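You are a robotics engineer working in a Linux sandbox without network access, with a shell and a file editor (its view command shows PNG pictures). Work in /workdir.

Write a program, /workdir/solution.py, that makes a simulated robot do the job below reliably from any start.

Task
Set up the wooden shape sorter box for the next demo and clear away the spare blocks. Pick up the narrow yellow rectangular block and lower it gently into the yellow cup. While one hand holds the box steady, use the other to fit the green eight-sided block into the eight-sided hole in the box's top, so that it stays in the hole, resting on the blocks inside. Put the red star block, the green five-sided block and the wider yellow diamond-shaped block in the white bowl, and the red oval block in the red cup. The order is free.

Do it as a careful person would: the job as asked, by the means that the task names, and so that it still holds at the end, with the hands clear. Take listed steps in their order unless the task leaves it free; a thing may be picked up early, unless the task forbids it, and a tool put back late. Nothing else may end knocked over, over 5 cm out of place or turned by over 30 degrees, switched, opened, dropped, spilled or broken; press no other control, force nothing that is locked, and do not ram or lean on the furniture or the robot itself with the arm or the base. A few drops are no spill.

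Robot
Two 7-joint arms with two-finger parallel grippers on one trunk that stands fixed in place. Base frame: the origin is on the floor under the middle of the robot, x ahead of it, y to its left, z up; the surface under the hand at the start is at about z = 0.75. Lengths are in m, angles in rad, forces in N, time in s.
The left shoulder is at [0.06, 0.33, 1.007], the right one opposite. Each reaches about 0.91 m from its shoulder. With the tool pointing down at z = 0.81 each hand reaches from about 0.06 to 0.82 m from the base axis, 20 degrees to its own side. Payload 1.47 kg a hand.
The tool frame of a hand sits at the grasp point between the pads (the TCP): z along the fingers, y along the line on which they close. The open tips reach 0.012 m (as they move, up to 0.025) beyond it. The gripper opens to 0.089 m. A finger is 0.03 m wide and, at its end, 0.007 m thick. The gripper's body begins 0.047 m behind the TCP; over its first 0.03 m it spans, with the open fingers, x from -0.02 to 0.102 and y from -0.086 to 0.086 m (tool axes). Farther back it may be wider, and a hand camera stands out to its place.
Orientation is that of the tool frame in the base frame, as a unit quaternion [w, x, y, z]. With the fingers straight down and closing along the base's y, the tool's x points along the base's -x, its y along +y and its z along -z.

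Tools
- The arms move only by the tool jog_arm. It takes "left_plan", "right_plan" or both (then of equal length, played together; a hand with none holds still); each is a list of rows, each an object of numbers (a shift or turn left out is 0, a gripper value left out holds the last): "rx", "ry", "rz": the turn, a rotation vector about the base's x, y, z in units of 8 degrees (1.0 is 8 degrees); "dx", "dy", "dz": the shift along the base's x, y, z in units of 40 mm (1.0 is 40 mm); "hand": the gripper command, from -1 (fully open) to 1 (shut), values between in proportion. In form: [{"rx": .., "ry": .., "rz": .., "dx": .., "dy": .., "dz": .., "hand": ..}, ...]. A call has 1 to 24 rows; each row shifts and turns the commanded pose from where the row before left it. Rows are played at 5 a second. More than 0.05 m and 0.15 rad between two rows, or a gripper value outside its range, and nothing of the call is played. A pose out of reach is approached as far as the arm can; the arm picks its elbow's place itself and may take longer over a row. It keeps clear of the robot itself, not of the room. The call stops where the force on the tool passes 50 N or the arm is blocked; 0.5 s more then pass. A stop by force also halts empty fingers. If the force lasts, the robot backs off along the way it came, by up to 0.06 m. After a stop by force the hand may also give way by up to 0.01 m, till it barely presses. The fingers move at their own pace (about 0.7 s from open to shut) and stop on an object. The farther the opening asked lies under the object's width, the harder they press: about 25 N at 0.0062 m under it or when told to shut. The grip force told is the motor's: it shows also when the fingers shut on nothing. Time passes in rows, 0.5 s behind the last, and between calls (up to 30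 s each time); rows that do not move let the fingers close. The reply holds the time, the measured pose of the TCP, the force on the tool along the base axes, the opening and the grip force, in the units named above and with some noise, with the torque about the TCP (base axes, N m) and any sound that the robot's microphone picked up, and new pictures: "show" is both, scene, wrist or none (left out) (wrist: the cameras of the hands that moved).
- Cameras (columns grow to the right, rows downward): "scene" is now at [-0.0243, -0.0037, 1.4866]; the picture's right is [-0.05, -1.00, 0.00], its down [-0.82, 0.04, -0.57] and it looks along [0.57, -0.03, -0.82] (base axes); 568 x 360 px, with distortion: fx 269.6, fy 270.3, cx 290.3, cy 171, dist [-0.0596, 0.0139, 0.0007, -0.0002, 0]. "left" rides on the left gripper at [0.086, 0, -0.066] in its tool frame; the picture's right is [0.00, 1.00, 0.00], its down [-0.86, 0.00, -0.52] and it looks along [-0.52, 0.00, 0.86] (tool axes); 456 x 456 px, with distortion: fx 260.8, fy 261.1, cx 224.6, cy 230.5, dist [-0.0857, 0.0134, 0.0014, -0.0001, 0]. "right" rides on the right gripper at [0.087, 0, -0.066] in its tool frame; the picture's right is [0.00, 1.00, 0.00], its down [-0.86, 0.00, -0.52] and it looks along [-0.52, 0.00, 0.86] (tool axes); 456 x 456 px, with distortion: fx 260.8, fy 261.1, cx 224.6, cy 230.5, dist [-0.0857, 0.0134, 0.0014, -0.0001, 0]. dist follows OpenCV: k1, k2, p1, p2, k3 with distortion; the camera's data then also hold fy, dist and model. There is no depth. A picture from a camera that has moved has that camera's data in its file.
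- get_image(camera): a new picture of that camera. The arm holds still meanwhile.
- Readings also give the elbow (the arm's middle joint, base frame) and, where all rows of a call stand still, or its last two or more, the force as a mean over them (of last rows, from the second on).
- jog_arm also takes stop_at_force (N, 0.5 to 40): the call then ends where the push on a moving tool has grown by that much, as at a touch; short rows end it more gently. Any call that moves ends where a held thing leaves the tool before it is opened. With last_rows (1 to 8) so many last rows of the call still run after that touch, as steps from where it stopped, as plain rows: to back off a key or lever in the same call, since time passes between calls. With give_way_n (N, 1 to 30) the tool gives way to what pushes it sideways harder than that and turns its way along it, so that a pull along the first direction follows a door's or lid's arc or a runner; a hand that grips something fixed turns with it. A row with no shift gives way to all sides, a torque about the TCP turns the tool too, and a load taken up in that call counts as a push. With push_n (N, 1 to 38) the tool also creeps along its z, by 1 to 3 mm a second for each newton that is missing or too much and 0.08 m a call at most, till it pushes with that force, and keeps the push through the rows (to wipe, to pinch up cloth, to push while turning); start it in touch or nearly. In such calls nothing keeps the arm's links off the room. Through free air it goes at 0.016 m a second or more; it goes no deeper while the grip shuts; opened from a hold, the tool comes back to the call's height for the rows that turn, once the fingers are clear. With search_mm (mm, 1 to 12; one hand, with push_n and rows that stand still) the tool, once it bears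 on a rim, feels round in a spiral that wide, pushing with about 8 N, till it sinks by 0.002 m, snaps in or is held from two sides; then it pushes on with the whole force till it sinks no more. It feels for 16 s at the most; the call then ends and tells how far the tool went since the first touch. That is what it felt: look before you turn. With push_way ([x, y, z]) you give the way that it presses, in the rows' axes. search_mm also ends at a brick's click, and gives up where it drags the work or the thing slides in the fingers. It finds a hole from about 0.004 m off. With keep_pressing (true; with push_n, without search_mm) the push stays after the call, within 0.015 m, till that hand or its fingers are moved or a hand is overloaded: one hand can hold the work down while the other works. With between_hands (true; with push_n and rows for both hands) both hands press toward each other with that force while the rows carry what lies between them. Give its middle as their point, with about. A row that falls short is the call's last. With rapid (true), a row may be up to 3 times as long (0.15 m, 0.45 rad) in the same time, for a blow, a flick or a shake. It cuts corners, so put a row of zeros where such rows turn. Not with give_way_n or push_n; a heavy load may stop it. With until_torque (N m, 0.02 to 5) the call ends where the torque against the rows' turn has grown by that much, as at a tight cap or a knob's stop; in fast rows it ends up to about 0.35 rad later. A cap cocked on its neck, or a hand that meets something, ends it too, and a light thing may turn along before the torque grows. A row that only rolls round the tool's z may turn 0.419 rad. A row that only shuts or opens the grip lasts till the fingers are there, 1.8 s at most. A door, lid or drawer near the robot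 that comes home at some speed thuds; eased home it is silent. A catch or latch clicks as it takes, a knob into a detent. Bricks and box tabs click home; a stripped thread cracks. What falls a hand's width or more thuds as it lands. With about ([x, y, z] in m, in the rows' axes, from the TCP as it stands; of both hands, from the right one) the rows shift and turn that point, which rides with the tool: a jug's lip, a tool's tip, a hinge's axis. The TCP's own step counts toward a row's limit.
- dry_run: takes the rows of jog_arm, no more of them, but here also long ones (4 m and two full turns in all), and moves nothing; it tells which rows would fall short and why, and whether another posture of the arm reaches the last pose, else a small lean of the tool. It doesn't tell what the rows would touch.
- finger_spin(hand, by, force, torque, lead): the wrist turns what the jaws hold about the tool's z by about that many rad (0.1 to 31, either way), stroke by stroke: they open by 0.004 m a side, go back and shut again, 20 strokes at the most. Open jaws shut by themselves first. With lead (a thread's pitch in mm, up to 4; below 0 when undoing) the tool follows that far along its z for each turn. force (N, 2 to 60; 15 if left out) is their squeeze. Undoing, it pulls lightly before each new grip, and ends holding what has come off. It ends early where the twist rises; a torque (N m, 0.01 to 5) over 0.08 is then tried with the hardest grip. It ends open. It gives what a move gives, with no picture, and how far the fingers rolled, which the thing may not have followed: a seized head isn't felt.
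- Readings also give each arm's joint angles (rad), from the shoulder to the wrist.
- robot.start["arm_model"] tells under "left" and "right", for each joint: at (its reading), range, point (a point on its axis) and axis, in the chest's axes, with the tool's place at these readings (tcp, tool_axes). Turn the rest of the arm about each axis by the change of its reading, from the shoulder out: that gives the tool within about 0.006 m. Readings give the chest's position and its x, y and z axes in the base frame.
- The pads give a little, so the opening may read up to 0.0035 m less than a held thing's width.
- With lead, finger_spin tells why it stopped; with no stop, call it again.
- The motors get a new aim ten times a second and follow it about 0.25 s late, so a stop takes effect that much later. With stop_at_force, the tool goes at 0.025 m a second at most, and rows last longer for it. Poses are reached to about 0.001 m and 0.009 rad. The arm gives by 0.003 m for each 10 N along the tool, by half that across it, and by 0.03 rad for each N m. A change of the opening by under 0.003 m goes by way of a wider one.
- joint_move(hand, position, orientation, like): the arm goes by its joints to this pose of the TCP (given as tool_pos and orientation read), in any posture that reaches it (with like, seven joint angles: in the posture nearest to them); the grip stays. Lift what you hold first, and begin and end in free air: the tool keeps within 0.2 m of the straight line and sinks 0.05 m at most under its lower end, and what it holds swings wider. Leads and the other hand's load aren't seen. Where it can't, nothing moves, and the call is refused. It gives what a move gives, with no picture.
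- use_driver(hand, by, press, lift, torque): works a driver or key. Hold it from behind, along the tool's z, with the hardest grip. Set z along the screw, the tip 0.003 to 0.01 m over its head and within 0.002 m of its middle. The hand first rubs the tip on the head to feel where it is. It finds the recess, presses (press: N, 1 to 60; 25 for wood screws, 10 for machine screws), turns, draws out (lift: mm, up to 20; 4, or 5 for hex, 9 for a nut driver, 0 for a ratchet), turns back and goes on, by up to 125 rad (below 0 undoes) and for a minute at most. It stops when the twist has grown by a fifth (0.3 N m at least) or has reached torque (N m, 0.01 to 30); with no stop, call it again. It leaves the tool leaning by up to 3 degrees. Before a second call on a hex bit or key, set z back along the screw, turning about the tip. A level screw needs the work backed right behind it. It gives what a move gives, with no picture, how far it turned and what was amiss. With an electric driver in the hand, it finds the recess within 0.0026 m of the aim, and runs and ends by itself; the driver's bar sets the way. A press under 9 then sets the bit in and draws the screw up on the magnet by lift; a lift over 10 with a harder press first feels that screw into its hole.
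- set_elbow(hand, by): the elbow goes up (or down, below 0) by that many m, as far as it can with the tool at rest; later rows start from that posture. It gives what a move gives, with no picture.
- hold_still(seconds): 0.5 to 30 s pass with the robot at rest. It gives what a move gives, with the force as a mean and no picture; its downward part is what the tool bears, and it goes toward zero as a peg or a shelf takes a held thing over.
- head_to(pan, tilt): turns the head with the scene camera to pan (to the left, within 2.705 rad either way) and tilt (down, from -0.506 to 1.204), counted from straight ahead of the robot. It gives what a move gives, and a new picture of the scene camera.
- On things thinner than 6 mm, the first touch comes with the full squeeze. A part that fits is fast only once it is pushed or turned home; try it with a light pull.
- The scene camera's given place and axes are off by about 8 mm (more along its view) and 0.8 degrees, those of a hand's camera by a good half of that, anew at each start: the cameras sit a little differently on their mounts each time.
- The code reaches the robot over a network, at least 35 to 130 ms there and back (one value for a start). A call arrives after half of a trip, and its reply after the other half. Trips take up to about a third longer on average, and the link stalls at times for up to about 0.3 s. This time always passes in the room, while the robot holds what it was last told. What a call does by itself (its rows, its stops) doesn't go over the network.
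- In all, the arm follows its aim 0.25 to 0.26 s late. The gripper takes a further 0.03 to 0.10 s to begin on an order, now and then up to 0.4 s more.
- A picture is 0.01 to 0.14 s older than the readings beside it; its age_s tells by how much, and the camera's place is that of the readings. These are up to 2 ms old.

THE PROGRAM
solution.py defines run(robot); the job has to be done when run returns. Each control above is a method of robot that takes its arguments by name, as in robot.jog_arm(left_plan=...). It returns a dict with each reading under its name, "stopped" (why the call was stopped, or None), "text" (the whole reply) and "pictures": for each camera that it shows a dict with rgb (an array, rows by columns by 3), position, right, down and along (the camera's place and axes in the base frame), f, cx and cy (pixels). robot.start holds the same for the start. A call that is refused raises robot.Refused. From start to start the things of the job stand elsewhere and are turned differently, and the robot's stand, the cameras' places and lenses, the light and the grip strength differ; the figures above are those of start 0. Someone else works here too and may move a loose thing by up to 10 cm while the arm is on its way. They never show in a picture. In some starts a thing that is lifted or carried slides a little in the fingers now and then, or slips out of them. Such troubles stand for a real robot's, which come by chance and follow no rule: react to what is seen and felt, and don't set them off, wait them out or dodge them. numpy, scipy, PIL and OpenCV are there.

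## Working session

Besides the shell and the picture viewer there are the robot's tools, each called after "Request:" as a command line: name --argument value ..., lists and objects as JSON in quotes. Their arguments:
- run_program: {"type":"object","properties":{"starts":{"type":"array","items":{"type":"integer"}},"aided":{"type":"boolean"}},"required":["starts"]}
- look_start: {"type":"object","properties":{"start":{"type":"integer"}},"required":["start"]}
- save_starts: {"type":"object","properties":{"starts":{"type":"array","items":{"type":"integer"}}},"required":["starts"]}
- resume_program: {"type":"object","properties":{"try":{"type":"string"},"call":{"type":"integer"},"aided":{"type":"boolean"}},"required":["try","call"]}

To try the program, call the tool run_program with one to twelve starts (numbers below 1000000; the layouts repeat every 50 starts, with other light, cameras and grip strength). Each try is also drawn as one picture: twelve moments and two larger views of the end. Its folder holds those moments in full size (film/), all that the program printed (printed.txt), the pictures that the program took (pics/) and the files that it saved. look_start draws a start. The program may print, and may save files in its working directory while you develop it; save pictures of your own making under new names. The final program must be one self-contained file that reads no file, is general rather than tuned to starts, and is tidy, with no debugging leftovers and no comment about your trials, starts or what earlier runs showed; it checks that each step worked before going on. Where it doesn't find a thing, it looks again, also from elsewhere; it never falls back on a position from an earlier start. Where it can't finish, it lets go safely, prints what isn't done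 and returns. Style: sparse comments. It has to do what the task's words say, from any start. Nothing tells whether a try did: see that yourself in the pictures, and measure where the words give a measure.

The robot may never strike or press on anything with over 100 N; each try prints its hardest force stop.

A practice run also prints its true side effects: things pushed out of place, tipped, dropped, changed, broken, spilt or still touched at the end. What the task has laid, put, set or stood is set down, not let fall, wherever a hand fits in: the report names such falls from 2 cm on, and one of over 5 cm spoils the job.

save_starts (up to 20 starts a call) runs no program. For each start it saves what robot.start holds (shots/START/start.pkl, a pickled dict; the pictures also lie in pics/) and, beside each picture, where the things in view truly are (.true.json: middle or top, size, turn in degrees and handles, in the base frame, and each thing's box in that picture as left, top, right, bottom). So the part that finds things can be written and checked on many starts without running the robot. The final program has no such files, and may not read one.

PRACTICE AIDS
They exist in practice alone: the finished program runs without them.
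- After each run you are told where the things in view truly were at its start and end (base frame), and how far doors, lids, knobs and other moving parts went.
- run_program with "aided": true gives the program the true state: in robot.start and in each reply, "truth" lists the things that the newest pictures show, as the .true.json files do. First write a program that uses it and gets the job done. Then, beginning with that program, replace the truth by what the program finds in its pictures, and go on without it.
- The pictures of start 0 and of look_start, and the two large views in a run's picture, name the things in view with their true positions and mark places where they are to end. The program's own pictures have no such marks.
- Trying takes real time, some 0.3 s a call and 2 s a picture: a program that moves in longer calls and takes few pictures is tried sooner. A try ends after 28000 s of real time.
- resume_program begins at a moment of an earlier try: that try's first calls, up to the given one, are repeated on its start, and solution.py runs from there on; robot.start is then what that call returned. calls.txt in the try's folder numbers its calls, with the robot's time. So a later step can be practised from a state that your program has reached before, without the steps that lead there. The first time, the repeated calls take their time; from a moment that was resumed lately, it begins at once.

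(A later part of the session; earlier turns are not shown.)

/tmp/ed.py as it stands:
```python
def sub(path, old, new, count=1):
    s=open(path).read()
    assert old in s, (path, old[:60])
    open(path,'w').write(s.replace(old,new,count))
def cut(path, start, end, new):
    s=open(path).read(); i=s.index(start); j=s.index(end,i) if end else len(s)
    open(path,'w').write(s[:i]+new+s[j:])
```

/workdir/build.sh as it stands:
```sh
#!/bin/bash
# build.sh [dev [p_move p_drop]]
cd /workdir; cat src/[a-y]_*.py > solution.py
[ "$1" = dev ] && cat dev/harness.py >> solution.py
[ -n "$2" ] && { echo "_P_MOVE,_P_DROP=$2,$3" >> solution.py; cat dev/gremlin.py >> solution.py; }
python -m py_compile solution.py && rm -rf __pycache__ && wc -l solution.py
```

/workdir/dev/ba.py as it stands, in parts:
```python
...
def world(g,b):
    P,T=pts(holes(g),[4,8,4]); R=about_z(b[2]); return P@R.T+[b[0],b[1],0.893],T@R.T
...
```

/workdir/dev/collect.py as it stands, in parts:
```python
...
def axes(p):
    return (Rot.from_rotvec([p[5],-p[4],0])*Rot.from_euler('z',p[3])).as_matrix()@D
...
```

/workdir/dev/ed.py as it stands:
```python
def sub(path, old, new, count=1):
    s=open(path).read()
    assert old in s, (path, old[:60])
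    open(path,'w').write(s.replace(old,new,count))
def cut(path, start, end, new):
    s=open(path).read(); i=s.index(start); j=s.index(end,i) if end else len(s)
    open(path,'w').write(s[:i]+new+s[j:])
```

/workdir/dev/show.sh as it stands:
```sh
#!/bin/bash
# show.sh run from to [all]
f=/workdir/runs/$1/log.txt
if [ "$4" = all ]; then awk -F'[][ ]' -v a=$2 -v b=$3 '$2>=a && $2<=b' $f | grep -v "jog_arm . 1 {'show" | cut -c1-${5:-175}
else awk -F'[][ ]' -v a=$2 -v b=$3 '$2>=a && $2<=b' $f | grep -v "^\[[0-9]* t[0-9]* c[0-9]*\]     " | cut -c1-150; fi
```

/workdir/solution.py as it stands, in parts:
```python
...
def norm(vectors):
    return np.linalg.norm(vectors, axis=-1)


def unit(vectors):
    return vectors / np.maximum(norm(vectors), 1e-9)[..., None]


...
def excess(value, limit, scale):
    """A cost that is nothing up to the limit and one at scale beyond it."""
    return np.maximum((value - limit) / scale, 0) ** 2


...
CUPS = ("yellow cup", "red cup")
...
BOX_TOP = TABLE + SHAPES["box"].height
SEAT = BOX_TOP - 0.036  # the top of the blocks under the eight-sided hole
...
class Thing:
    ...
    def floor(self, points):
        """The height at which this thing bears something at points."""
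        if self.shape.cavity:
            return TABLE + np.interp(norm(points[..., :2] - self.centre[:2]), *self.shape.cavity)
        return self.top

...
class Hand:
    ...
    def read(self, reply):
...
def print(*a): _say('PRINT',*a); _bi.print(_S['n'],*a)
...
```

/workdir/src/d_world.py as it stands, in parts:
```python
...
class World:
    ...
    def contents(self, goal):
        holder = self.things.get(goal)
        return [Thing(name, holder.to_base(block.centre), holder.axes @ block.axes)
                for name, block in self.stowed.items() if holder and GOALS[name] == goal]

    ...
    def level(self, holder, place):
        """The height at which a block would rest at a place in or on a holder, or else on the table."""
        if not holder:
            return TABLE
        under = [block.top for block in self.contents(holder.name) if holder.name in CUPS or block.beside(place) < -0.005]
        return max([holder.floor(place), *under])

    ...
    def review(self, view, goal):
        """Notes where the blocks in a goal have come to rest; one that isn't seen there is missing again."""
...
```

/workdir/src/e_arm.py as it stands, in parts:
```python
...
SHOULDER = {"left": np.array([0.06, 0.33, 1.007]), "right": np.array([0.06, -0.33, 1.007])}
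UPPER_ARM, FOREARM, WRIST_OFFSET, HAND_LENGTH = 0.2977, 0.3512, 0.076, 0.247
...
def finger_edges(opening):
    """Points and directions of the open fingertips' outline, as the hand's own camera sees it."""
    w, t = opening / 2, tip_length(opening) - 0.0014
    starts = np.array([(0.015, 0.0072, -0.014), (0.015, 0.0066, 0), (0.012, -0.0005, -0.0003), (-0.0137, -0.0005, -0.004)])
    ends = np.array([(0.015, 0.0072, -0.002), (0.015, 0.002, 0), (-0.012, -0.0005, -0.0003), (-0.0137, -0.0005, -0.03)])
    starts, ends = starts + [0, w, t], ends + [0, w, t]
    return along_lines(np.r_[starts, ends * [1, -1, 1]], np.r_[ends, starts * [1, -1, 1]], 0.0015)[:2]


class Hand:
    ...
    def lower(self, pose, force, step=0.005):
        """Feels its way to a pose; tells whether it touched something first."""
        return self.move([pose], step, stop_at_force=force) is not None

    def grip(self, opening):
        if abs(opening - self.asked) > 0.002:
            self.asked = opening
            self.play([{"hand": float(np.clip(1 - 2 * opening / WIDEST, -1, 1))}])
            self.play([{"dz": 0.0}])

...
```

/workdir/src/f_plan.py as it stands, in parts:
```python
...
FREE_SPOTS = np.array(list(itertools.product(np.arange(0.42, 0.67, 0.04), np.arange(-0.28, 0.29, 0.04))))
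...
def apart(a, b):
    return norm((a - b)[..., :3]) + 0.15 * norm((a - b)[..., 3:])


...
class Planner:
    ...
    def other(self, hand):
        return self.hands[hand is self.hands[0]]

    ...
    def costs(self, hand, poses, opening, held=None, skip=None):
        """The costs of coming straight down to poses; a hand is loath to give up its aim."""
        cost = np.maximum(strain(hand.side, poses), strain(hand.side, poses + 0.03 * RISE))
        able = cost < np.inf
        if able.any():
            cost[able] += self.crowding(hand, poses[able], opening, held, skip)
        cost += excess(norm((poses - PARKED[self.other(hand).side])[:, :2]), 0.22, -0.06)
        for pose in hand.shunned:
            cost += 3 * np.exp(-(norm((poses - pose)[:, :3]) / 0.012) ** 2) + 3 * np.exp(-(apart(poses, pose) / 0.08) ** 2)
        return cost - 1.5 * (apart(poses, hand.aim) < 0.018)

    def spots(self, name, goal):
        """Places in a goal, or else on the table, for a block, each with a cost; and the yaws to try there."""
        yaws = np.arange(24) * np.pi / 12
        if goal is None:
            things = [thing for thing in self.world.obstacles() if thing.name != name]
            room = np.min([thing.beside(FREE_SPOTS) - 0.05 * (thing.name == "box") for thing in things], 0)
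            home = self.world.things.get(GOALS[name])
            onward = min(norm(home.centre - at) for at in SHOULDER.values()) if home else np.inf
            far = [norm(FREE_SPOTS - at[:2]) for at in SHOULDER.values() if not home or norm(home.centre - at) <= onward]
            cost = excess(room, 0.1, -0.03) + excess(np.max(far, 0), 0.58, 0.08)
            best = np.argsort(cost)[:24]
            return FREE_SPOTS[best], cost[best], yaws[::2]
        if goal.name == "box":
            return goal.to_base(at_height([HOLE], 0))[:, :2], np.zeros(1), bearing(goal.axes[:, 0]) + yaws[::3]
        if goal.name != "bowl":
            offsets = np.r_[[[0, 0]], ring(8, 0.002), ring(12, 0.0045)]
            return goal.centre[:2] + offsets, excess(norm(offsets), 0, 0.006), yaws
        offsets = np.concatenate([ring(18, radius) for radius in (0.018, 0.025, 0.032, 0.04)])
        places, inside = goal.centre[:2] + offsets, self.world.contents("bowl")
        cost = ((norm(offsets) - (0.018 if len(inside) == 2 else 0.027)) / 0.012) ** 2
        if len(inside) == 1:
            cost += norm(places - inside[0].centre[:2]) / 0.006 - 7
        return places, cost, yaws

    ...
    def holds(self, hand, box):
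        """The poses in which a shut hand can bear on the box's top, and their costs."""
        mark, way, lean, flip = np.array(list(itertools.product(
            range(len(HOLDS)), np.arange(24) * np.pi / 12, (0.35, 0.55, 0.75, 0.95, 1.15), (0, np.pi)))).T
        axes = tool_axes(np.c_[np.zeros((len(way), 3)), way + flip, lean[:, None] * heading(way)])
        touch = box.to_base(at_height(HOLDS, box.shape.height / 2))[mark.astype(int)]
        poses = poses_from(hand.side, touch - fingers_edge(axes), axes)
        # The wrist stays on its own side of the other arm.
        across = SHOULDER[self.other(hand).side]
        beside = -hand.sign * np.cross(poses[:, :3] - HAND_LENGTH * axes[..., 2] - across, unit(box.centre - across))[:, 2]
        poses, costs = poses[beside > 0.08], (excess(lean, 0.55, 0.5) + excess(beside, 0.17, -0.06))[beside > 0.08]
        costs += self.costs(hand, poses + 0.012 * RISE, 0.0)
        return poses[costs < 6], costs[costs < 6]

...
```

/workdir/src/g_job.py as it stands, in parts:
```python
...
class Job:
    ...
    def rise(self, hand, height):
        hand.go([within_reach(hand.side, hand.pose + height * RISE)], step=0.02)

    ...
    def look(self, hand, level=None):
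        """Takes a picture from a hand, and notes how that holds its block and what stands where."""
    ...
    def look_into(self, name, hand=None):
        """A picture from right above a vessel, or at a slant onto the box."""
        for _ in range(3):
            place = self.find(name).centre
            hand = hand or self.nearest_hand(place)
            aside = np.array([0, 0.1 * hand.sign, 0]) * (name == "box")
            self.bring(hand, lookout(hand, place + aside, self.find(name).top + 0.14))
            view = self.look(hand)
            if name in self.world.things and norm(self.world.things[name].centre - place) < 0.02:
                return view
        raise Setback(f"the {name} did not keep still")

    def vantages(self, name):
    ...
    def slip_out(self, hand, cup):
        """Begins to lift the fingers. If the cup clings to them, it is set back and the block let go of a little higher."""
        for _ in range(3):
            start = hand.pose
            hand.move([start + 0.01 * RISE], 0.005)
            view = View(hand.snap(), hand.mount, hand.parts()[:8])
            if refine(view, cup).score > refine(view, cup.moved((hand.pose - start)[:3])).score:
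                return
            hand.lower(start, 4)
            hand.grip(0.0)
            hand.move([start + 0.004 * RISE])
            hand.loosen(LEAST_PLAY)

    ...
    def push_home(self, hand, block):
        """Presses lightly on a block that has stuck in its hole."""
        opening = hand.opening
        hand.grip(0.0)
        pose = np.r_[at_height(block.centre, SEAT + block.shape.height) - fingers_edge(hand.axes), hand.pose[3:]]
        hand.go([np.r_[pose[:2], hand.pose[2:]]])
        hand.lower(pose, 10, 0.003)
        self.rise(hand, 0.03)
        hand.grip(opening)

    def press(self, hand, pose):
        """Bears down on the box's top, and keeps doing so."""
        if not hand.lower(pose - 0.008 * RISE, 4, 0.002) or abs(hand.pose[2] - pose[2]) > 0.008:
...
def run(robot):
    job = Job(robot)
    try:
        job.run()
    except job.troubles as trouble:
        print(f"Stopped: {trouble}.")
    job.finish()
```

Request:
run_program --starts '[107,108,109,110,111,112,113,114]' --aided true

```text
start 107: the program ran to its end; ended at 482 s after 241 calls; force stops 0; side effects: none; picture: runs/023_start107/film.png
truly, at the start (base frame, m): rectangle block middle [0.541, 0.154, 0.913], turned -14.0 degrees; cup yellow top [0.615, -0.061, 0.754], turned -11.0 degrees; shape sorter box middle [0.503, 0.188, 0.821], turned 2.0 degrees; octagon block middle [0.378, 0.24, 0.77], turned 14.0 degrees; octagon hole top [0.476, 0.156, 0.886], turned 2.0 degrees; star block middle [0.39, 0.06, 0.77], turned 84.0 degrees; bowl top [0.414, -0.398, 0.757], turned 12.0 degrees; pentagon block middle [0.464, -0.043, 0.77], turned 87.0 degrees; diamond block middle [0.396, -0.014, 0.77], turned -169.0 degrees; oval block middle [0.664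, 0.073, 0.77], turned -62.0 degrees; cup red top [0.612, -0.241, 0.754], turned 3.0 degrees; sliding lid middle [0.442, 0.186, 0.829], slid to -0.0 (shut 0.0, open 0.12); clover block middle [0.478, 0.147, 0.839], turned 92.0 degrees; hexagon block middle [0.478, 0.147, 0.805], turned 2.0 degrees; trapezoid block middle [0.464, 0.229, 0.779], turned -178.0 degrees; square block middle [0.478, 0.147, 0.774], turned 2.0 degrees
truly, at the end (base frame, m): rectangle block middle [0.613, -0.059, 0.774], turned 45.0 degrees; cup yellow top [0.615, -0.061, 0.754], turned -11.0 degrees; shape sorter box middle [0.503, 0.188, 0.821], turned 2.0 degrees; octagon block middle [0.477, 0.156, 0.876], turned -178.0 degrees; octagon hole top [0.476, 0.156, 0.886], turned 2.0 degrees; star block middle [0.41, -0.415, 0.781], turned 146.0 degrees; bowl top [0.416, -0.397, 0.757], turned 10.0 degrees; pentagon block middle [0.442, -0.364, 0.804], turned -35.0 degrees; diamond block middle [0.425, -0.384, 0.772], turned -124.0 degrees; oval block middle [0.612, -0.241, 0.774], turned -108.0 degrees; round peg middle [0.441, -0.54, 0.784], turned -90.0 degrees; square peg middle [0.441, -0.59, 0.784], turned -90.0 degrees; bowl middle [0.416, -0.397, 0.778], turned 10.0 degrees; sorting tray middle [0.406, -0.6, 0.762], turned -90.0 degrees; hexagonal peg middle [0.441, -0.64, 0.784], turned -90.0 degrees; sliding lid middle [0.442, 0.186, 0.829], slid to -0.0 (shut 0.0, open 0.12)
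truly, parts that move: sliding lid slides from 0 (shut) to 120 (open) mm: -0 at the start, -0 to -0 on the way, -0 at the end
90 diamond: it slipped out of the fingers.
172 pentagon: it slipped out of the fingers.

start 108: the program ran to its end; ended at 645 s after 330 calls; force stops 0; side effects: block octagon on the floor; picture: runs/023_start108/film.png
truly, at the start (base frame, m): rectangle block middle [0.758, 0.243, 0.913], turned 131.0 degrees; cup yellow top [0.797, 0.017, 0.754], turned -93.0 degrees; shape sorter box middle [0.77, 0.194, 0.821], turned 147.0 degrees; octagon block middle [0.407, 0.33, 0.77], turned 110.0 degrees; octagon hole top [0.811, 0.205, 0.886], turned 147.0 degrees; star block middle [0.462, 0.164, 0.77], turned -129.0 degrees; bowl top [0.522, -0.369, 0.757], turned 81.0 degrees; pentagon block middle [0.593, -0.003, 0.77], turned 131.0 degrees; diamond block middle [0.456, 0.033, 0.77], turned 162.0 degrees; oval block middle [0.651, -0.104, 0.77], turned -133.0 degrees; cup red top [0.713, -0.248, 0.754], turned 147.0 degrees
truly, at the end (base frame, m): rectangle block middle [0.798, 0.018, 0.774], turned 75.0 degrees; cup yellow top [0.797, 0.018, 0.754], turned -94.0 degrees; shape sorter box middle [0.77, 0.194, 0.821], turned 147.0 degrees; octagon block middle [-0.261, 0.476, 0.017], turned 31.0 degrees; octagon hole top [0.811, 0.205, 0.886], turned 147.0 degrees; star block middle [0.509, -0.399, 0.783], turned 92.0 degrees; bowl top [0.513, -0.374, 0.757], turned 82.0 degrees; pentagon block middle [0.488, -0.36, 0.786], turned 39.0 degrees; diamond block middle [0.524, -0.363, 0.778], turned 147.0 degrees; oval block middle [0.714, -0.247, 0.774], turned -90.0 degrees; cup red top [0.713,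 -0.248, 0.754], turned 147.0 degrees; round peg middle [0.535, -0.518, 0.784], turned -90.0 degrees; square peg middle [0.535, -0.568, 0.784], turned -90.0 degrees; sorting tray middle [0.5, -0.578, 0.762], turned -90.0 degrees; bowl middle [0.513, -0.374, 0.778], turned 82.0 degrees; hexagonal peg middle [0.535, -0.618, 0.784], turned -90.0 degrees
truly, parts that move: sliding lid slides from 0 (shut) to 120 (open) mm: -0 at the start, -0 to -0 on the way, -0 at the end; controller turret turns from 0 (shut) to -50 (open) degrees: 0 at the start, 0 to 0 on the way, 0 at the end
115 star: it slipped out of the fingers.
197 octagon: it slipped out of the fingers.
241 octagon: the octagon was not found.
285 octagon: the octagon was not found.
328 octagon: the octagon was not found.
330 Not done: the octagon block is not in the box.

start 109: the program ran to its end; ended at 434 s after 233 calls; force stops 0; side effects: none; picture: runs/023_start109/film.png
truly, at the start (base frame, m): rectangle block middle [0.596, 0.117, 0.913], turned 160.0 degrees; cup yellow top [0.738, -0.074, 0.754], turned -166.0 degrees; shape sorter box middle [0.63, 0.08, 0.821], turned 176.0 degrees; octagon block middle [0.429, 0.145, 0.77], turned -1.0 degrees; octagon hole top [0.66, 0.11, 0.886], turned 176.0 degrees; star block middle [0.467, -0.281, 0.77], turned -104.0 degrees; bowl top [0.776, -0.312, 0.757], turned -167.0 degrees; pentagon block middle [0.511, -0.113, 0.77], turned 121.0 degrees; diamond block middle [0.439, -0.36, 0.77], turned 54.0 degrees; oval block middle [0.659, -0.072, 0.77], turned 9.0 degrees; cup red top [0.803, -0.169, 0.754], turned -89.0 degrees; clover block middle [0.659, 0.118, 0.839], turned -94.0 degrees; triangle block middle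 [0.592, 0.04, 0.779], turned -150.0 degrees; sliding lid middle [0.691, 0.076, 0.829], slid to -0.0 (shut 0.0, open 0.12)
truly, at the end (base frame, m): rectangle block middle [0.74, -0.074, 0.774], turned 104.0 degrees; cup yellow top [0.738, -0.075, 0.754], turned -167.0 degrees; shape sorter box middle [0.63, 0.08, 0.821], turned 176.0 degrees; octagon block middle [0.659, 0.109, 0.876], turned -4.0 degrees; octagon hole top [0.66, 0.11, 0.886], turned 176.0 degrees; star block middle [0.798, -0.319, 0.783], turned -42.0 degrees; bowl top [0.773, -0.317, 0.757], turned -168.0 degrees; pentagon block middle [0.759, -0.341, 0.786], turned 132.0 degrees; diamond block middle [0.76, -0.308, 0.777], turned 29.0 degrees; oval block middle [0.805, -0.17, 0.774], turned 104.0 degrees; cup red top [0.803, -0.169, 0.754], turned -89.0 degrees; round peg middle [0.597, -0.54, 0.784], turned -90.0 degrees
truly, parts that move: sliding lid slides from 0 (shut) to 120 (open) mm: -0 at the start, -0 to -0 on the way, -0 at the end; controller turret turns from 0 (shut) to -50 (open) degrees: 0 at the start, 0 to 0 on the way, 0 at the end
139 pentagon: it slipped out of the fingers.
190 octagon: it slipped out of the fingers.

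start 110: the program ran to its end; ended at 537 s after 277 calls; force stops 0; side effects: none; picture: runs/023_start110/film.png
truly, at the start (base frame, m): rectangle block middle [0.719, 0.283, 0.913], turned 124.0 degrees; cup yellow top [0.541, 0.092, 0.754], turned -148.0 degrees; shape sorter box middle [0.725, 0.233, 0.821], turned 140.0 degrees; octagon block middle [0.384, 0.25, 0.77], turned 4.0 degrees; octagon hole top [0.766, 0.239, 0.886], turned 140.0 degrees; star block middle [0.368, 0.083, 0.77], turned 67.0 degrees; bowl top [0.542, -0.317, 0.757], turned 144.0 degrees; pentagon block middle [0.397, -0.104, 0.77], turned 82.0 degrees; diamond block middle [0.445, -0.021, 0.77], turned 70.0 degrees; oval block middle [0.634, 0.034, 0.77], turned 109.0 degrees; cup red top [0.731, -0.377, 0.754], turned -131.0 degrees
truly, at the end (base frame, m): rectangle block middle [0.544, 0.091, 0.774], turned -105.0 degrees; shape sorter box middle [0.725, 0.233, 0.821], turned 140.0 degrees; octagon block middle [0.766, 0.239, 0.876], turned 50.0 degrees; octagon hole top [0.767, 0.239, 0.886], turned 140.0 degrees; star block middle [0.56, -0.307, 0.78], turned 8.0 degrees; bowl top [0.549, -0.322, 0.757], turned 153.0 degrees; pentagon block middle [0.572, -0.342, 0.785], turned -101.0 degrees; diamond block middle [0.532, -0.327, 0.778], turned 76.0 degrees; oval block middle [0.731, -0.378, 0.774], turned 29.0 degrees; cup red top [0.731, -0.377, 0.754], turned -131.0 degrees; round peg middle [0.537, -0.49, 0.784], turned -90.0 degrees; square peg middle [0.537, -0.54, 0.784], turned -90.0 degrees; sorting tray middle [0.502, -0.55, 0.762], turned -90.0 degrees; hexagonal peg middle [0.537, -0.59, 0.784], turned -90.0 degrees
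truly, parts that move: sliding lid slides from 0 (shut) to 120 (open) mm: -0 at the start, -0 to -0 on the way, -0 at the end; controller turret turns from 0 (shut) to -50 (open) degrees: 0 at the start, 0 to 0 on the way, 0 at the end
67 oval: it slipped out of the fingers.
174 pentagon: it slipped out of the fingers.
228 octagon: it slipped out of the fingers.

start 111: the program ran to its end; ended at 628 s after 322 calls; force stops 0; side effects: block star on the floor; picture: runs/023_start111/film.png
truly, at the start (base frame, m): rectangle block middle [0.374, 0.129, 0.913], turned -80.0 degrees; shape sorter box middle [0.389, 0.177, 0.821], turned -64.0 degrees; octagon block middle [0.564, 0.265, 0.77], turned 105.0 degrees; octagon hole top [0.349, 0.188, 0.886], turned -64.0 degrees; star block middle [0.456, -0.031, 0.77], turned -116.0 degrees; bowl top [0.386, -0.346, 0.757], turned -175.0 degrees; pentagon block middle [0.49, -0.213, 0.77], turned -157.0 degrees; diamond block middle [0.348, -0.064, 0.77], turned 132.0 degrees; oval block middle [0.518, -0.128, 0.77], turned -76.0 degrees; clover block middle [0.342, 0.183, 0.839], turned 26.0 degrees; sliding lid middle [0.363, 0.232, 0.829], slid to -0.0 (shut 0.0, open 0.12); hexagon block middle [0.342, 0.183, 0.805], turned -64.0 degrees; parallelogram block middle [0.363, 0.132, 0.779], turned -60.0 degrees; triangle block middle [0.443, 0.163, 0.779], turned -30.0 degrees; square block middle [0.342, 0.183, 0.774], turned -64.0 degrees; trapezoid block middle [0.411, 0.229, 0.779], turned 116.0 degrees
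truly, at the end (base frame, m): rectangle block middle [0.631, -0.024, 0.774], turned -120.0 degrees; cup yellow top [0.632, -0.024, 0.754], turned -8.0 degrees; shape sorter box middle [0.389, 0.177, 0.821], turned -64.0 degrees; octagon block middle [0.349, 0.188, 0.876], turned 161.0 degrees; octagon hole top [0.349, 0.188, 0.886], turned -64.0 degrees; star block middle [0.418, -0.203, 0.018], turned -4.0 degrees; bowl top [0.387, -0.339, 0.757], turned -172.0 degrees; pentagon block middle [0.389, -0.316, 0.781], turned 146.0 degrees; diamond block middle [0.388, -0.354, 0.777], turned 38.0 degrees; oval block middle [0.584, -0.449, 0.774], turned -91.0 degrees; round peg middle [0.414, -0.54, 0.784], turned -90.0 degrees; square peg middle [0.414, -0.59, 0.784], turned -90.0 degrees; hexagonal peg middle [0.414, -0.64, 0.784], turned -90.0 degrees; sorting tray middle [0.379, -0.6, 0.762], turned -90.0 degrees; bowl middle [0.387, -0.339, 0.778], turned -172.0 degrees; sliding lid middle [0.363, 0.232, 0.829], slid to -0.0 (shut 0.0, open 0.12)
truly, parts that move: sliding lid slides from 0 (shut) to 120 (open) mm: -0 at the start, -0 to -0 on the way, -0 at the end
116 star: it slipped out of the fingers.
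163 star: the star was not found.
273 star: the star was not found.
320 star: the star was not found.
322 Not done: the star block is not in the bowl.

start 112: the program ran to its end; ended at 465 s after 248 calls; force stops 0; side effects: block diamond was dropped, not set down; diamond block was let fall 11 cm into its place; picture: runs/023_start112/film.png
truly, at the start (base frame, m): rectangle block middle [0.587, 0.161, 0.913], turned -7.0 degrees; cup yellow top [0.709, 0.115, 0.754], turned -65.0 degrees; shape sorter box middle [0.545, 0.19, 0.821], turned 9.0 degrees; octagon block middle [0.344, 0.137, 0.77], turned -94.0 degrees; octagon hole top [0.523, 0.154, 0.886], turned 9.0 degrees; star block middle [0.432, -0.107, 0.77], turned -23.0 degrees; bowl top [0.497, -0.379, 0.757], turned 32.0 degrees; pentagon block middle [0.505, 0.009, 0.77], turned 72.0 degrees; diamond block middle [0.513, -0.153, 0.77], turned -44.0 degrees; oval block middle [0.4, -0.226, 0.77], turned 134.0 degrees; sliding lid middle [0.485, 0.181, 0.829], slid to -0.0 (shut 0.0, open 0.12); clover block middle [0.526, 0.146, 0.839], turned 99.0 degrees
truly, at the end (base frame, m): rectangle block middle [0.707, 0.115, 0.774], turned 75.0 degrees; cup yellow top [0.709, 0.114, 0.754], turned -64.0 degrees; shape sorter box middle [0.545, 0.19, 0.821], turned 9.0 degrees; octagon block middle [0.521, 0.155, 0.877], turned -126.0 degrees; octagon hole top [0.523, 0.154, 0.886], turned 9.0 degrees; star block middle [0.512, -0.411, 0.782], turned -165.0 degrees; bowl top [0.51, -0.389, 0.757], turned 32.0 degrees; pentagon block middle [0.539, -0.389, 0.788], turned 94.0 degrees; diamond block middle [0.5, -0.367, 0.777], turned 110.0 degrees; oval block middle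 [0.654, -0.134, 0.774], turned -15.0 degrees; cup red top [0.653, -0.135, 0.754], turned 14.0 degrees; round peg middle [0.456, -0.54, 0.784], turned -90.0 degrees; square peg middle [0.456, -0.59, 0.784], turned -90.0 degrees; sorting tray middle [0.421, -0.6, 0.762], turned -90.0 degrees; hexagonal peg middle [0.456, -0.64, 0.784], turned -90.0 degrees; bowl middle [0.51, -0.389, 0.778], turned 32.0 degrees
truly, parts that move: sliding lid slides from 0 (shut) to 120 (open) mm: -0 at the start, -0 to -0 on the way, -0 at the end
66 oval: it slipped out of the fingers.
119 diamond: it slipped out of the fingers.

start 113: the program ran to its end; ended at 408 s after 213 calls; force stops 0; side effects: none; picture: runs/023_start113/film.png
truly, at the start (base frame, m): rectangle block middle [0.507, 0.108, 0.913], turned 131.0 degrees; cup yellow top [0.739, -0.254, 0.754], turned -109.0 degrees; shape sorter box middle [0.519, 0.059, 0.821], turned 147.0 degrees; octagon block middle [0.497, 0.237, 0.77], turned -40.0 degrees; octagon hole top [0.559, 0.07, 0.886], turned 147.0 degrees; star block middle [0.336, -0.322, 0.77], turned 172.0 degrees; bowl top [0.568, -0.403, 0.757], turned 3.0 degrees; pentagon block middle [0.503, -0.131, 0.77], turned 155.0 degrees; diamond block middle [0.446, -0.315, 0.77], turned 84.0 degrees; oval block middle [0.343, -0.006, 0.77], turned -56.0 degrees; cup red top [0.599, -0.233, 0.754], turned 7.0 degrees; clover block middle [0.563, 0.078, 0.839], turned -123.0 degrees; sliding lid middle [0.57, 0.025, 0.829], slid to -0.0 (shut 0.0, open 0.12); triangle block middle [0.466, 0.043, 0.779], turned -179.0 degrees; hexagon block middle [0.563, 0.078, 0.805], turned 147.0 degrees; parallelogram block middle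 [0.518, 0.11, 0.779], turned 151.0 degrees
truly, at the end (base frame, m): rectangle block middle [0.739, -0.254, 0.774], turned 90.0 degrees; cup yellow top [0.739, -0.254, 0.754], turned -109.0 degrees; shape sorter box middle [0.519, 0.059, 0.821], turned 147.0 degrees; octagon block middle [0.559, 0.07, 0.876], turned -123.0 degrees; octagon hole top [0.56, 0.07, 0.886], turned 147.0 degrees; star block middle [0.569, -0.428, 0.781], turned 120.0 degrees; bowl top [0.575, -0.409, 0.757], turned -5.0 degrees; pentagon block middle [0.607, -0.407, 0.787], turned -123.0 degrees; diamond block middle [0.569, -0.393, 0.778], turned 2.0 degrees; oval block middle [0.596, -0.233, 0.774], turned 44.0 degrees; round peg middle [0.423, -0.59, 0.784], turned -90.0 degrees; square peg middle [0.423, -0.64, 0.784], turned -90.0 degrees; sorting tray middle [0.388, -0.65, 0.762], turned -90.0 degrees; hexagonal peg middle [0.423, -0.69, 0.784], turned -90.0 degrees; bowl middle [0.575, -0.409, 0.778], turned -5.0 degrees
truly, parts that move: sliding lid slides from 0 (shut) to 120 (open) mm: -0 at the start, -0 to -0 on the way, -0 at the end
171 octagon: it slipped out of the fingers.

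start 114: the program ran to its end; ended at 647 s after 342 calls; force stops 0; side effects: none; picture: runs/023_start114/film.png
truly, at the start (base frame, m): rectangle block middle [0.667, 0.121, 0.913], turned 135.0 degrees; cup yellow top [0.627, -0.175, 0.754], turned -101.0 degrees; shape sorter box middle [0.682, 0.073, 0.821], turned 151.0 degrees; octagon block middle [0.378, 0.157, 0.77], turned -179.0 degrees; octagon hole top [0.721, 0.087, 0.886], turned 151.0 degrees; star block middle [0.48, 0.124, 0.77], turned -169.0 degrees; bowl top [0.389, -0.309, 0.757], turned -151.0 degrees; pentagon block middle [0.416, -0.174, 0.77], turned -51.0 degrees; diamond block middle [0.377, -0.098, 0.77], turned 88.0 degrees; oval block middle [0.504, 0.01, 0.77], turned 92.0 degrees; bowl middle [0.389, -0.309, 0.778], turned -151.0 degrees; round power plug middle [0.668, 0.521, 0.771], turned -100.0 degrees; network plug middle [0.672, 0.497, 0.776], turned -100.0 degrees
truly, at the end (base frame, m): rectangle block middle [0.627, -0.175, 0.774], turned 45.0 degrees; cup yellow top [0.627, -0.176, 0.754], turned -101.0 degrees; shape sorter box middle [0.682, 0.073, 0.821], turned 151.0 degrees; octagon block middle [0.721, 0.087, 0.876], turned 106.0 degrees; octagon hole top [0.721, 0.087, 0.886], turned 151.0 degrees; star block middle [0.37, -0.292, 0.781], turned 122.0 degrees; bowl top [0.381, -0.309, 0.757], turned -146.0 degrees; pentagon block middle [0.357, -0.327, 0.789], turned -40.0 degrees; diamond block middle [0.394, -0.318, 0.778], turned 25.0 degrees; oval block middle [0.735, -0.132, 0.774], turned -135.0 degrees; cup red top [0.735, -0.133, 0.754], turned 72.0 degrees; bowl middle [0.381, -0.309, 0.778], turned -146.0 degrees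; round peg middle [0.55, -0.54, 0.784], turned -90.0 degrees; square peg middle [0.55, -0.59, 0.784], turned -90.0 degrees; sorting tray middle [0.515, -0.6, 0.762], turned -90.0 degrees; hexagonal peg middle [0.55, -0.64, 0.784], turned -90.0 degrees
truly, parts that move: sliding lid slides from 0 (shut) to 120 (open) mm: -0 at the start, -0 to -0 on the way, -0 at the end; controller turret turns from 0 (shut) to -50 (open) degrees: 0 at the start, 0 to 0 on the way, 0 at the end
60 oval: there is no room to set it down.
96 oval: it slipped out of the fingers.
228 octagon: it slipped out of the fingers.
```

```bash
cd /workdir && for d in runs/023_start*; do echo -n "$d: "; awk '/keep_pressing/{on=1; match($0,/f \[[^]]*\]/); printf "%s | ", substr($0,RSTART,RLENGTH); next} /== finish/{on=0} on&&/ of /{match($0,/ of [-0-9.]+/); printf "%s", substr($0,RSTART+3,RLENGTH-3)} END{print ""}' $d/log.txt; done; dev/show.sh 023_start112 117 150 | grep -v "travel\|see [0-9]* \(box\|.* cup\|star\|pentagon\|octagon\)" | head -24;  echo; dev/show.sh 023_start114 45 62 | grep -v "see [0-9]* \(box\|yellow cup\|star\|pentagon\|octagon\|diamond\|bowl\)" | head -34
```

```text
runs/023_start107: f [-4.5, 0.6, 9.5] |  9.7 9.7 9.4 8.2 8.8 10.5 9.8 10.5 9.8 10.8 10.8 -0.3
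runs/023_start108: 
runs/023_start109: f [-2.8, -0.7, 10.0] |  9.6 9.3 9.1 10.7 10.2 9.3 11.0 10.4 9.2 10.5 10.3 0.9 0.0
runs/023_start110: f [-3.8, -2.9, 10.1] |  10.3 9.1 10.5 9.8 9.5 9.4 8.7 10.1 9.5 9.3 9.1 -0.5 0.2
runs/023_start111: f [-1.2, -2.8, 10.2] |  9.6 11.4 10.3 10.8 10.8 10.8 10.4 9.9 10.7 10.6 10.1 0.6 0.3 -0.3 -0.1 -0.1 0.7 0.5 -0.6 -0.8 0.0 0.1 0.7 -0.2 0.2 0.4 0.4 0.5 -0.5 0.7 0.0 0.6 0.0 -0.1 -0.2 0.3 0.2 0.8 -0.1 0.3 0.4 0.7 -0.1 0.3 0.4 0.4 0.2 0.3 -0.4 0.1 0.4 -0.3 -0.5 0.0 0.0 -0.4 0.2 -0.1 0.6 -0.3 -1.1 0.6 -0.1 -0.6 -0.5 0.0 -0.1 0.0 -0.8 -0.5 0.3 0.6 -0.1 0.0 -0.1 -0.1 0.4 -0.4 -0.3 -0.7 -0.6 -0.2 -0.2 0.6 0.1 -0.2 -0.2 0.2 0.0 0.4 -0.9 -1.0 -0.3 -0.4 -0.6 -0.6 0.0 0.7 0.3 -1.1 -0.2 -0.3 -0.2 -0.1 -0.1 -0.1 0.0
runs/023_start112: f [-2.6, 0.8, 10.1] |  10.1 9.7 9.8 9.7 10.1 9.6 10.3 10.8 9.9 10.9 10.3 -0.6 0.7
runs/023_start113: f [-2.7, -0.2, 8.4] |  10.4 10.3 10.0 9.6 10.9 10.5 10.6 9.9 9.9 9.6 10.4 0.3 -0.1
runs/023_start114: f [-3.7, -1.7, 10.8] |  9.1 10.2 10.2 10.0 9.6 9.5 -0.3 9.9 9.5 9.0 10.0 9.0 9.3 8.7 0.7 -1.0
[118 t228 c37] == set_down ['bowl']
[119 t230 c37] PRINT diamond: it slipped out of the fingers.
[119 t230 c37] == regroup []
[123 t237 c37]   see 31 bowl [ 0.502 -0.386  0.778] s1.08 sp7 ERR [-0.8  1.8]
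[123 t237 c37]   see 31 diamond [ 0.499 -0.401  0.777] s0.65 sp7 ERR [-1.6 -3.3  5. ] 49 tilt 2/90
[125 t240 c38]   see 32 bowl [ 0.502 -0.387  0.778] s1.06 sp5 ERR [-0.7  1.1]
[125 t240 c38]   see 32 diamond [ 0.503 -0.401  0.77 ] LYING s0.89 sp5 ERR [ 1.7 -2.6 -1.9] -0 tilt 89/90
[127 t242 c38]   see 33 bowl [ 0.502 -0.387  0.778] s1.06 sp5 ERR [-0.6  0.8]
[127 t242 c38]   see 33 diamond [ 0.503 -0.401  0.769] LYING s0.93 sp5 ERR [ 1.9 -3.1 -2.5] -1 tilt 89/90
[127 t242 c38] == pick ['diamond']
[127 t242 c41]  grasp diamond right [ 0.504 -0.4    0.793  0.767 -0.144 -0.139] cost 5.5 direct True w 0.035
[131 t251 c42]   see 34 bowl [ 0.504 -0.387  0.778] s1.05 sp4 ERR [0.9 0.5]
[131 t251 c42]   see 34 diamond [ 0.5   -0.399  0.771] LYING s0.71 sp4 ERR [-1.  -1.2 -1.4] 0 tilt 90/90
[131 t251 c43]  grasp diamond right [ 0.499 -0.399  0.792 -0.795  0.07  -0.071] cost 6.7 direct True w 0.0401
[135 t259 c43]   see 35 bowl [ 0.503 -0.388  0.778] s0.94 sp5 ERR [-0.2  0.3]
[135 t259 c43]   see 35 diamond [ 0.499 -0.395  0.77 ] LYING s0.93 sp5 ERR [-2.2  2.8 -2. ] -1 tilt 89/90
[135 t259 c43]  grasp diamond right [ 0.498 -0.395  0.793 -0.811  0.069 -0.072] cost 2.2 direct True w 0.0406
[137 t262 c44]   see 36 bowl [ 0.503 -0.388  0.778] s0.89 sp3 ERR [0.3 0.1]
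[137 t262 c44]   see 36 diamond [ 0.499 -0.396  0.77 ] LYING s0.75 sp3 ERR [-2.4  2.3 -1.6] 2 tilt 88/90
[137 t262 c44]  grasp diamond right [ 0.498 -0.395  0.793 -0.792  0.07  -0.071] cost 2.3 direct True w 0.0408
[139 t265 c44]  lower (5,) False miss [ 0.4 -0.7 -0.2  0.2  1.9 -0.2]
[142 t268 c44]   fit  37 s0.56 moved [ 2.3  0.6 -1.6] [0.6 4.2 0.3]
[142 t268 c44]   held diamond [ 0.499 -0.397  0.77 ] LYING s0.00 sp3 ERR [-2.4  1.3 -2.6] 0 tilt 89/90 [ 0.745 -0.022 -0.733]
[142 t268 c44]   see 37 bowl [ 0.503 -0.389  0.778] s0.98 sp2 ERR [-0.  -0.1]

[46 t99 c20]  in_goal 13 rectangle [ 0.626 -0.175  0.774] s0.81 sp5 ERR [-0.5 -0.1  0. ] 1 tilt 0/0
[46 t99 c20] == transfer ['oval']
[46 t99 c20] == pick ['oval']
[46 t99 c22]  grasp oval right [ 0.505  0.01   0.8    3.185 -0.    -0.   ] cost 5.4 direct True w 0.0297
[46 t99 c23]  travel left [0.28 0.5  1.1  0.5  0.   0.  ]
[47 t108 c23]  travel right [0.505 0.01  0.94  3.185 0.    0.   ]
[52 t119 c23]   see 14 oval [0.505 0.011 0.77 ] s0.85 sp5 ERR [0.6 0.9 0. ] 0 tilt 0/0
[52 t119 c24]  grasp oval right [ 0.505  0.011  0.8    3.183 -0.    -0.   ] cost 3.9 direct True w 0.0297
[52 t119 c24]  travel right [0.505 0.011 0.83  3.183 0.    0.   ]
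[54 t123 c24]   see 15 oval [0.504 0.012 0.77 ] s0.60 sp3 ERR [0.2 1.5 0. ] -2 tilt 0/0
[54 t123 c24]  grasp oval right [ 0.504  0.012  0.8    3.147 -0.    -0.   ] cost 3.7 direct True w 0.0297
[56 t126 c24]  lower (5,) False miss [ 0.2 -0.1 -0.6 -1.4  6.  -2. ]
[59 t128 c24]   fit  16 s0.53 moved [-0.6  1.1  0.9] [ 0.6  0.  -1. ]
[59 t128 c24]   held oval [0.504 0.013 0.77 ] s0.00 sp3 ERR [-0.1  1.6  0. ] -1 tilt 1/0 [-0.848 -0.023  0.934]
[60 t130 c25] GREMLIN red cup [0.029 0.036 0.   ] skip 1
[60 t130 c25] == set_down ['red cup']
[60 t130 c25] PRINT oval: there is no room to set it down.
[60 t130 c25] == regroup []
[62 t134 c25] == set_down []
[62 t134 c25]  travel right [ 0.499 -0.079  0.95   0.505 -0.001 -0.011]
```

```bash
cd /workdir && PYTHONPATH=dev python - <<'E'
from ed import *
sub('src/g_job.py','''    except job.troubles as trouble:
        print(f"Stopped''','''    except Exception as trouble:
        print(f"Stopped''')
E
./build.sh; awk 'length>120{print FILENAME": "FNR": "length}' src/*.py; python -m pyflakes solution.py 2>&1 | head; python - <<'E'
import re,ast,collections
s=open('/workdir/solution.py').read(); t=ast.parse(s)
names=collections.Counter(re.findall(r'[A-Za-z_]\w*',s))
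for n in ast.walk(t):
    if isinstance(n,(ast.FunctionDef,ast.ClassDef)) and names[n.name]<2: print('unused def',n.name)
    if isinstance(n,ast.Name) and isinstance(n.ctx,ast.Store) and names[n.id]<2: print('unused name',n.id,n.lineno)
    if isinstance(n,ast.Attribute) and isinstance(n.ctx,ast.Store) and names[n.attr]<2: print('unused attr',n.attr)
for f in ast.walk(t):
    if isinstance(f,ast.FunctionDef):
        st={n.id for n in ast.walk(f) if isinstance(n,ast.Name) and isinstance(n.ctx,ast.Store)}|{a.arg for a in f.args.args}
        ld={n.id for n in ast.walk(f) if isinstance(n,ast.Name) and isinstance(n.ctx,ast.Load)}
        if st-ld-{'_','self'}: print(f.name,st-ld-{'_','self'})
d=[(n.name,ast.get_docstring(n)) for n in ast.walk(t) if isinstance(n,(ast.FunctionDef,ast.ClassDef))]
print(len(d),sum(1 for _,x in d if x)); 
for n,x in d:
    if x: print(n,':',x.replace('\n',' ')[:100])
E
```

```text
1627 solution.py
src/d_world.py: 41: 122
src/e_arm.py: 133: 123
src/f_plan.py: 111: 123
src/f_plan.py: 122: 121
src/f_plan.py: 208: 123
src/g_job.py: 292: 124
python3.13: No module named pyflakes
175 90
excess : A cost that is nothing up to the limit and one at scale beyond it.
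along_lines : Evenly spaced points on line segments, with each one's direction and segment.
Shape : A prism or cone about its own z.  grips: the directions in which the pads close on it; faces: the si
Thing : A shape at a pose; score tells how well it matched its picture, spread how far off it may be.
Camera : A lens at a pose; mount corrects that pose (shift and turn, in the camera's own axes).
View : A picture with its colour masks; blind marks what the hands and nearer things hide.
nearest_edges : The clearest edge within reach along each normal: its offset and strength. In grey, rising edges onl
lock_on : The shift and turn x that lay model(x) -> (pixels, normals) on the picture's edges, and the share th
rising_shift : The shift in pixels that lays an outline best on edges from dark to light.
slide : The thing, shifted on its level by up to reach to where its outline agrees best with the picture.
refine : The thing, fitted to the picture's edges and scored; the box goes by the holes in its top.
fit_block : The block as it best explains what is seen near a place, standing or else lying.
fit_held : A held block, which may have slid between the pads; a swing from how it was taken needs clearer evid
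find_vessel : The likeliest cup or bowl in the picture, with or without its blocks in it.
find_box : The likeliest box in the picture, by the holes in its top.
find_patches : The middle pixel and the area of each patch in a mask.
World : The things as last seen. A thing that is not where it was is forgotten till a picture shows it again
Setback : A step did not go as planned.
NotFound : A thing is nowhere to be seen.
poses_from : Poses whose yaw lies within half a turn of the arm's own bearing plus roll.
posture : The span from shoulder to wrist, the wrist's bend, the hand's roll and the arm's joints, with the el
strain : How hard poses are on an arm; infinite where it can't take them.
within_reach : The pose, leaning outward as far as the arm needs to reach it.
fingers_edge : The way from the tool's middle to where its shut fingertips would touch a level surface.
gripper_boxes : Low and high corners of boxes round the fingers (six), their links (two), the body, camera and wrist
gripper_points : Points on the edges of the gripper's boxes, and the room that each should keep.
carry_to : Points of the tool frame in the base frame, for each pose.
arm_balls : The centres and radii of balls that fill an arm and its gripper, for each pose.
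room_between : The least gap between two sets of balls.
waypoints : Poses along a route, at most step apart.
finger_edges : Points and directions of the open fingertips' outline, as the hand's own camera sees it.
Hand : One arm with its gripper and camera.  held: the block that it holds, in the tool frame; grasp: how i
Plan : A pose for a hand, with the block's pose there and its width between the pads.  A grasp also tells h
near_gear : What it costs that the gripper's points come near the bench's other gear.
grasps_on : Grasps from above, and for a lying block those that let a quarter turn stand it up.
lookout : A pose that has the hand's camera right over a place.
edges : Points, directions and silhouette flags of the edges that are seen from eye (own frame).  A block's 
beside : How far points lie outside this thing's footprint.
floor : The height at which this thing bears something at points.
room : How far points are from this thing, taken as a column; an entered vessel is hollow.
project_edges : Pixels, and the normals that point out of an outline that runs anticlockwise as seen.
scale : Pixels to the metre at a point.
silhouette : The mask of convex bodies, each given by its corners.
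into : This view as it looks into a vessel or onto the box, where only the upper part of a block shows.
shown : The share of a thing's outline that this view would show; a glancing view counts for nothing.
filled : The share of a thing's place in the picture that has its colour.
change_across : The squared change of colour across the normals, and in all.
rate : The mean over an outline of edginess, plus for_colour where its colour is inside and not outside.
agreement : A lenient score for an outline, or a batch of them.
likeness : A strict score, which tells like shapes apart.
holder_of : The vessel that a block is in, or the box that it is on or in.
level : The height at which a block would rest at a place in or on a holder, or else on the table.
in_front : The things that may hide part of a thing.
find_holders : Looks for the box and the vessels that are missing; a block thought to stand in their place is forgo
find_blocks : Looks for blocks in the patches of a colour that no known thing explains.
identify : Names the block of a colour at one of the places; of two claims to a name, the clearer one keeps it.
find_in_goal : A block as a picture shows it in its goal, if it does.
review : Notes where the blocks in a goal have come to rest; one that isn't seen there is missing again.
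move : Goes through the poses of a route; tells why it stopped short, if it did.
go : Goes through a route in free air, and corrects till the end is met.
unwind : Takes the posture nearest to the joint angles, with the tool at the same pose.
lower : Feels its way to a pose; tells whether it touched something first.
loosen : Opens by just enough for the grip force to go.
regard : Notes how the block sits in the fingers. While its level is known, that shows how far off it seems.
parts : The corners of the gripper's boxes, in the base frame.
calibrate : Finds how the camera sits on its mount, from pictures of the open fingers; tells whether it could.
crowding : What it costs that the gripper, the block that it holds and the forearm come near to things.
costs : The costs of coming straight down to poses; a hand is loath to give up its aim.
spots : Places in a goal, or else on the table, for a block, each with a cost; and the yaws to try there.
placements : Ways to set a held block down in a goal, or on the table if that is None; the cheapest come first.
grasp : The best grasp on a block, given where it has to go; it may be one for setting it aside first.
holds : The poses in which a shut hand can bear on the box's top, and their costs.
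steadying : The best of the ways to fit the octagon, with the hold on the box that goes best with it.
route : A way to a goal, over all that stands near it or may have been moved there, and round the other arm.
look : Takes a picture from a hand, and notes how that holds its block and what stands where.
survey : A first look over the bench, whose pictures also serve to calibrate the hand's camera.
look_into : A picture from right above a vessel, or at a slant onto the box.
vantages : Hands and poses from which to look for a thing: first round its last place, then all over the bench.
approach : Brings a hand down over its planned pose in stages, looking and planning anew at each.
transfer : Takes a block to its goal, by way of the table where one grasp won't do.
regroup : After a setback the hands draw clear, and whatever fell comes to rest.
put_away : Sets a block that is still held down on a free spot, or at last on whatever is under it.
pick : Grasps a block and lifts it, unless it proves to be in its goal already.
let_go : Opens the fingers, and notes the block as being in its goal or on the table.
set_down : Lowers the held block into a vessel, or onto the table if goal is None, and lets go.
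slip_out : Begins to lift the fingers. If the cup clings to them, it is set back and the block let go of a litt
fit : Seats the octagon in its hole while the other hand holds the box down.
feel_in : Lowers the octagon into its hole; where it touches the rim instead, it tries the next likeliest plac
push_home : Presses lightly on a block that has stuck in its hole.
press : Bears down on the box's top, and keeps doing so.
```

```bash
cd /workdir && cp -r src /tmp/src_backup_$(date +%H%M) && PYTHONPATH=dev python - <<'E'
from ed import *
import ast,glob
sub('src/g_job.py','''        for _ in range(3):
            self.rise(hand, BOX_TOP + 0.07 - hand.pose[2])
            self.world.review(self.look(hand), "box")
            stuck = [block for block in self.world.contents("box") if block.bottom > SEAT + 0.006]
            if not stuck:
                break
            self.push_home(hand, stuck[0])
        self.rise(helper, 0.03)
''','''        for _ in range(3):
            self.rise(hand, BOX_TOP + 0.07 - hand.pose[2])
            self.world.review(self.look(hand), "box")
            stuck = [block for block in self.world.contents("box") if block.bottom > SEAT + 0.006]
            if not stuck or self.push_home(hand, stuck[0]):
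                break
        else:
            print("Not done: the octagon block is stuck above its seat.")
        self.rise(helper, 0.03)
''')
sub('src/g_job.py','''        """Presses lightly on a block that has stuck in its hole."""
        opening = hand.opening''','''        """Presses lightly on a block that has stuck in its hole; tells whether it went all the way."""
        opening = hand.opening''')
sub('src/g_job.py','''        hand.lower(pose, 10, 0.003)
        self.rise(hand, 0.03)
        hand.grip(opening)
''','''        hand.lower(pose, 10, 0.003)
        home = hand.pose[2] < pose[2] + 0.003
        self.rise(hand, 0.03)
        hand.grip(opening)
        return home
''')
sub('src/g_job.py','''"""Begins to lift the fingers. If the cup clings to them, it is set back and the block let go of a little higher."""''','''"""Begins to lift the fingers; if the cup clings to them, sets it back and lets go a little higher."""''')
sub('src/d_world.py','''        under = [block.top for block in self.contents(holder.name) if holder.name in CUPS or block.beside(place) < -0.005]
        return max([holder.floor(place), *under])''','''        under = [block for block in self.contents(holder.name) if holder.name in CUPS or block.beside(place) < -0.005]
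        return max([holder.floor(place)] + [block.top for block in under])''')
sub('src/e_arm.py','''    starts = np.array([(0.015, 0.0072, -0.014), (0.015, 0.0066, 0), (0.012, -0.0005, -0.0003), (-0.0137, -0.0005, -0.004)])
    ends = np.array([(0.015, 0.0072, -0.002), (0.015, 0.002, 0), (-0.012, -0.0005, -0.0003), (-0.0137, -0.0005, -0.03)])
    starts, ends = starts + [0, w, t], ends + [0, w, t]
''','''    starts = 0.001 * np.array([(15, 7.2, -14), (15, 6.6, 0), (12, -0.5, -0.3), (-13.7, -0.5, -4)]) + [0, w, t]
    ends = 0.001 * np.array([(15, 7.2, -2), (15, 2, 0), (-12, -0.5, -0.3), (-13.7, -0.5, -30)]) + [0, w, t]
''')
sub('src/f_plan.py','''            cost += 3 * np.exp(-(norm((poses - pose)[:, :3]) / 0.012) ** 2) + 3 * np.exp(-(apart(poses, pose) / 0.08) ** 2)
''','''            cost += 3 * np.exp(-(norm((poses - pose)[:, :3]) / 0.012) ** 2)
            cost += 3 * np.exp(-(apart(poses, pose) / 0.08) ** 2)
''')
sub('src/f_plan.py','''            onward = min(norm(home.centre - at) for at in SHOULDER.values()) if home else np.inf
            far = [norm(FREE_SPOTS - at[:2]) for at in SHOULDER.values() if not home or norm(home.centre - at) <= onward]
            cost = excess(room, 0.1, -0.03) + excess(np.max(far, 0), 0.58, 0.08)
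''','''            takers = [min(SHOULDER.values(), key=lambda at: norm(home.centre - at))] if home else SHOULDER.values()
            far = np.max([norm(FREE_SPOTS - at[:2]) for at in takers], 0)
            cost = excess(room, 0.1, -0.03) + excess(far, 0.58, 0.08)
''')
sub('src/f_plan.py','''        across = SHOULDER[self.other(hand).side]
        beside = -hand.sign * np.cross(poses[:, :3] - HAND_LENGTH * axes[..., 2] - across, unit(box.centre - across))[:, 2]
''','''        across, wrists = SHOULDER[self.other(hand).side], poses[:, :3] - HAND_LENGTH * axes[..., 2]
        beside = -hand.sign * np.cross(wrists - across, unit(box.centre - across))[:, 2]
''')
drop=set('''along_lines rising_shift slide fit_block find_vessel find_patches Setback NotFound strain within_reach carry_to arm_balls room_between waypoints near_gear lookout
beside floor scale silhouette filled holder_of in_front find_blocks find_in_goal go unwind loosen parts crowding holds look look_into regroup let_go press level gripper_points pick fit set_down agreement'''.split())
for f in sorted(glob.glob('src/*.py')):
    s=open(f).read(); L=s.split('\n'); kill=[]
    for n in ast.walk(ast.parse(s)):
        if isinstance(n,(ast.FunctionDef,ast.ClassDef)) and n.name in drop and ast.get_docstring(n):
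            d=n.body[0]
            if len(n.body)==1: L[d.lineno-1]='    pass'
            else: kill+=range(d.lineno-1,d.end_lineno)
    open(f,'w').write('\n'.join(l for i,l in enumerate(L) if i not in kill))
E
./build.sh; awk 'length>120{print FILENAME": "FNR": "length}' src/*.py; grep -c '"""' solution.py; grep -n "# " solution.py | grep -v '"""' | cut -c1-150; ./build.sh dev
```

```text
1590 solution.py
55
70:# ---------------------------------------------------------------- the things
145:SEAT = BOX_TOP - 0.036  # the top of the blocks under the eight-sided hole
199:# ---------------------------------------------------------------- seeing
533:# ---------------------------------------------------------------- what stands where
707:# ---------------------------------------------------------------- the arms
708:# A pose is [x, y, z, yaw, lean x, lean y]: the tool points down with its camera toward yaw, then leans.
964:# ---------------------------------------------------------------- planning
969:TALL_GEAR = np.array([0.78, 0.47]), 0.19  # the bench's far left corner, which the hands keep away from
970:SIDE_GEAR = -0.45, TABLE + 0.09  # and its right end, which they keep above
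972:                  (-0.01, 0.059), (-0.04, 0.059)])  # solid places on the box's top, in its frame
973:FITTING_WAIT = 0.09  # how far over its seat the octagon waits for the other hand
1165:        # The wrist stays on its own side of the other arm.
1208:# ---------------------------------------------------------------- the job
1254:    # -------------------------------------------------------- moving and looking
1364:    # -------------------------------------------------------- the steps
1687 solution.py
```

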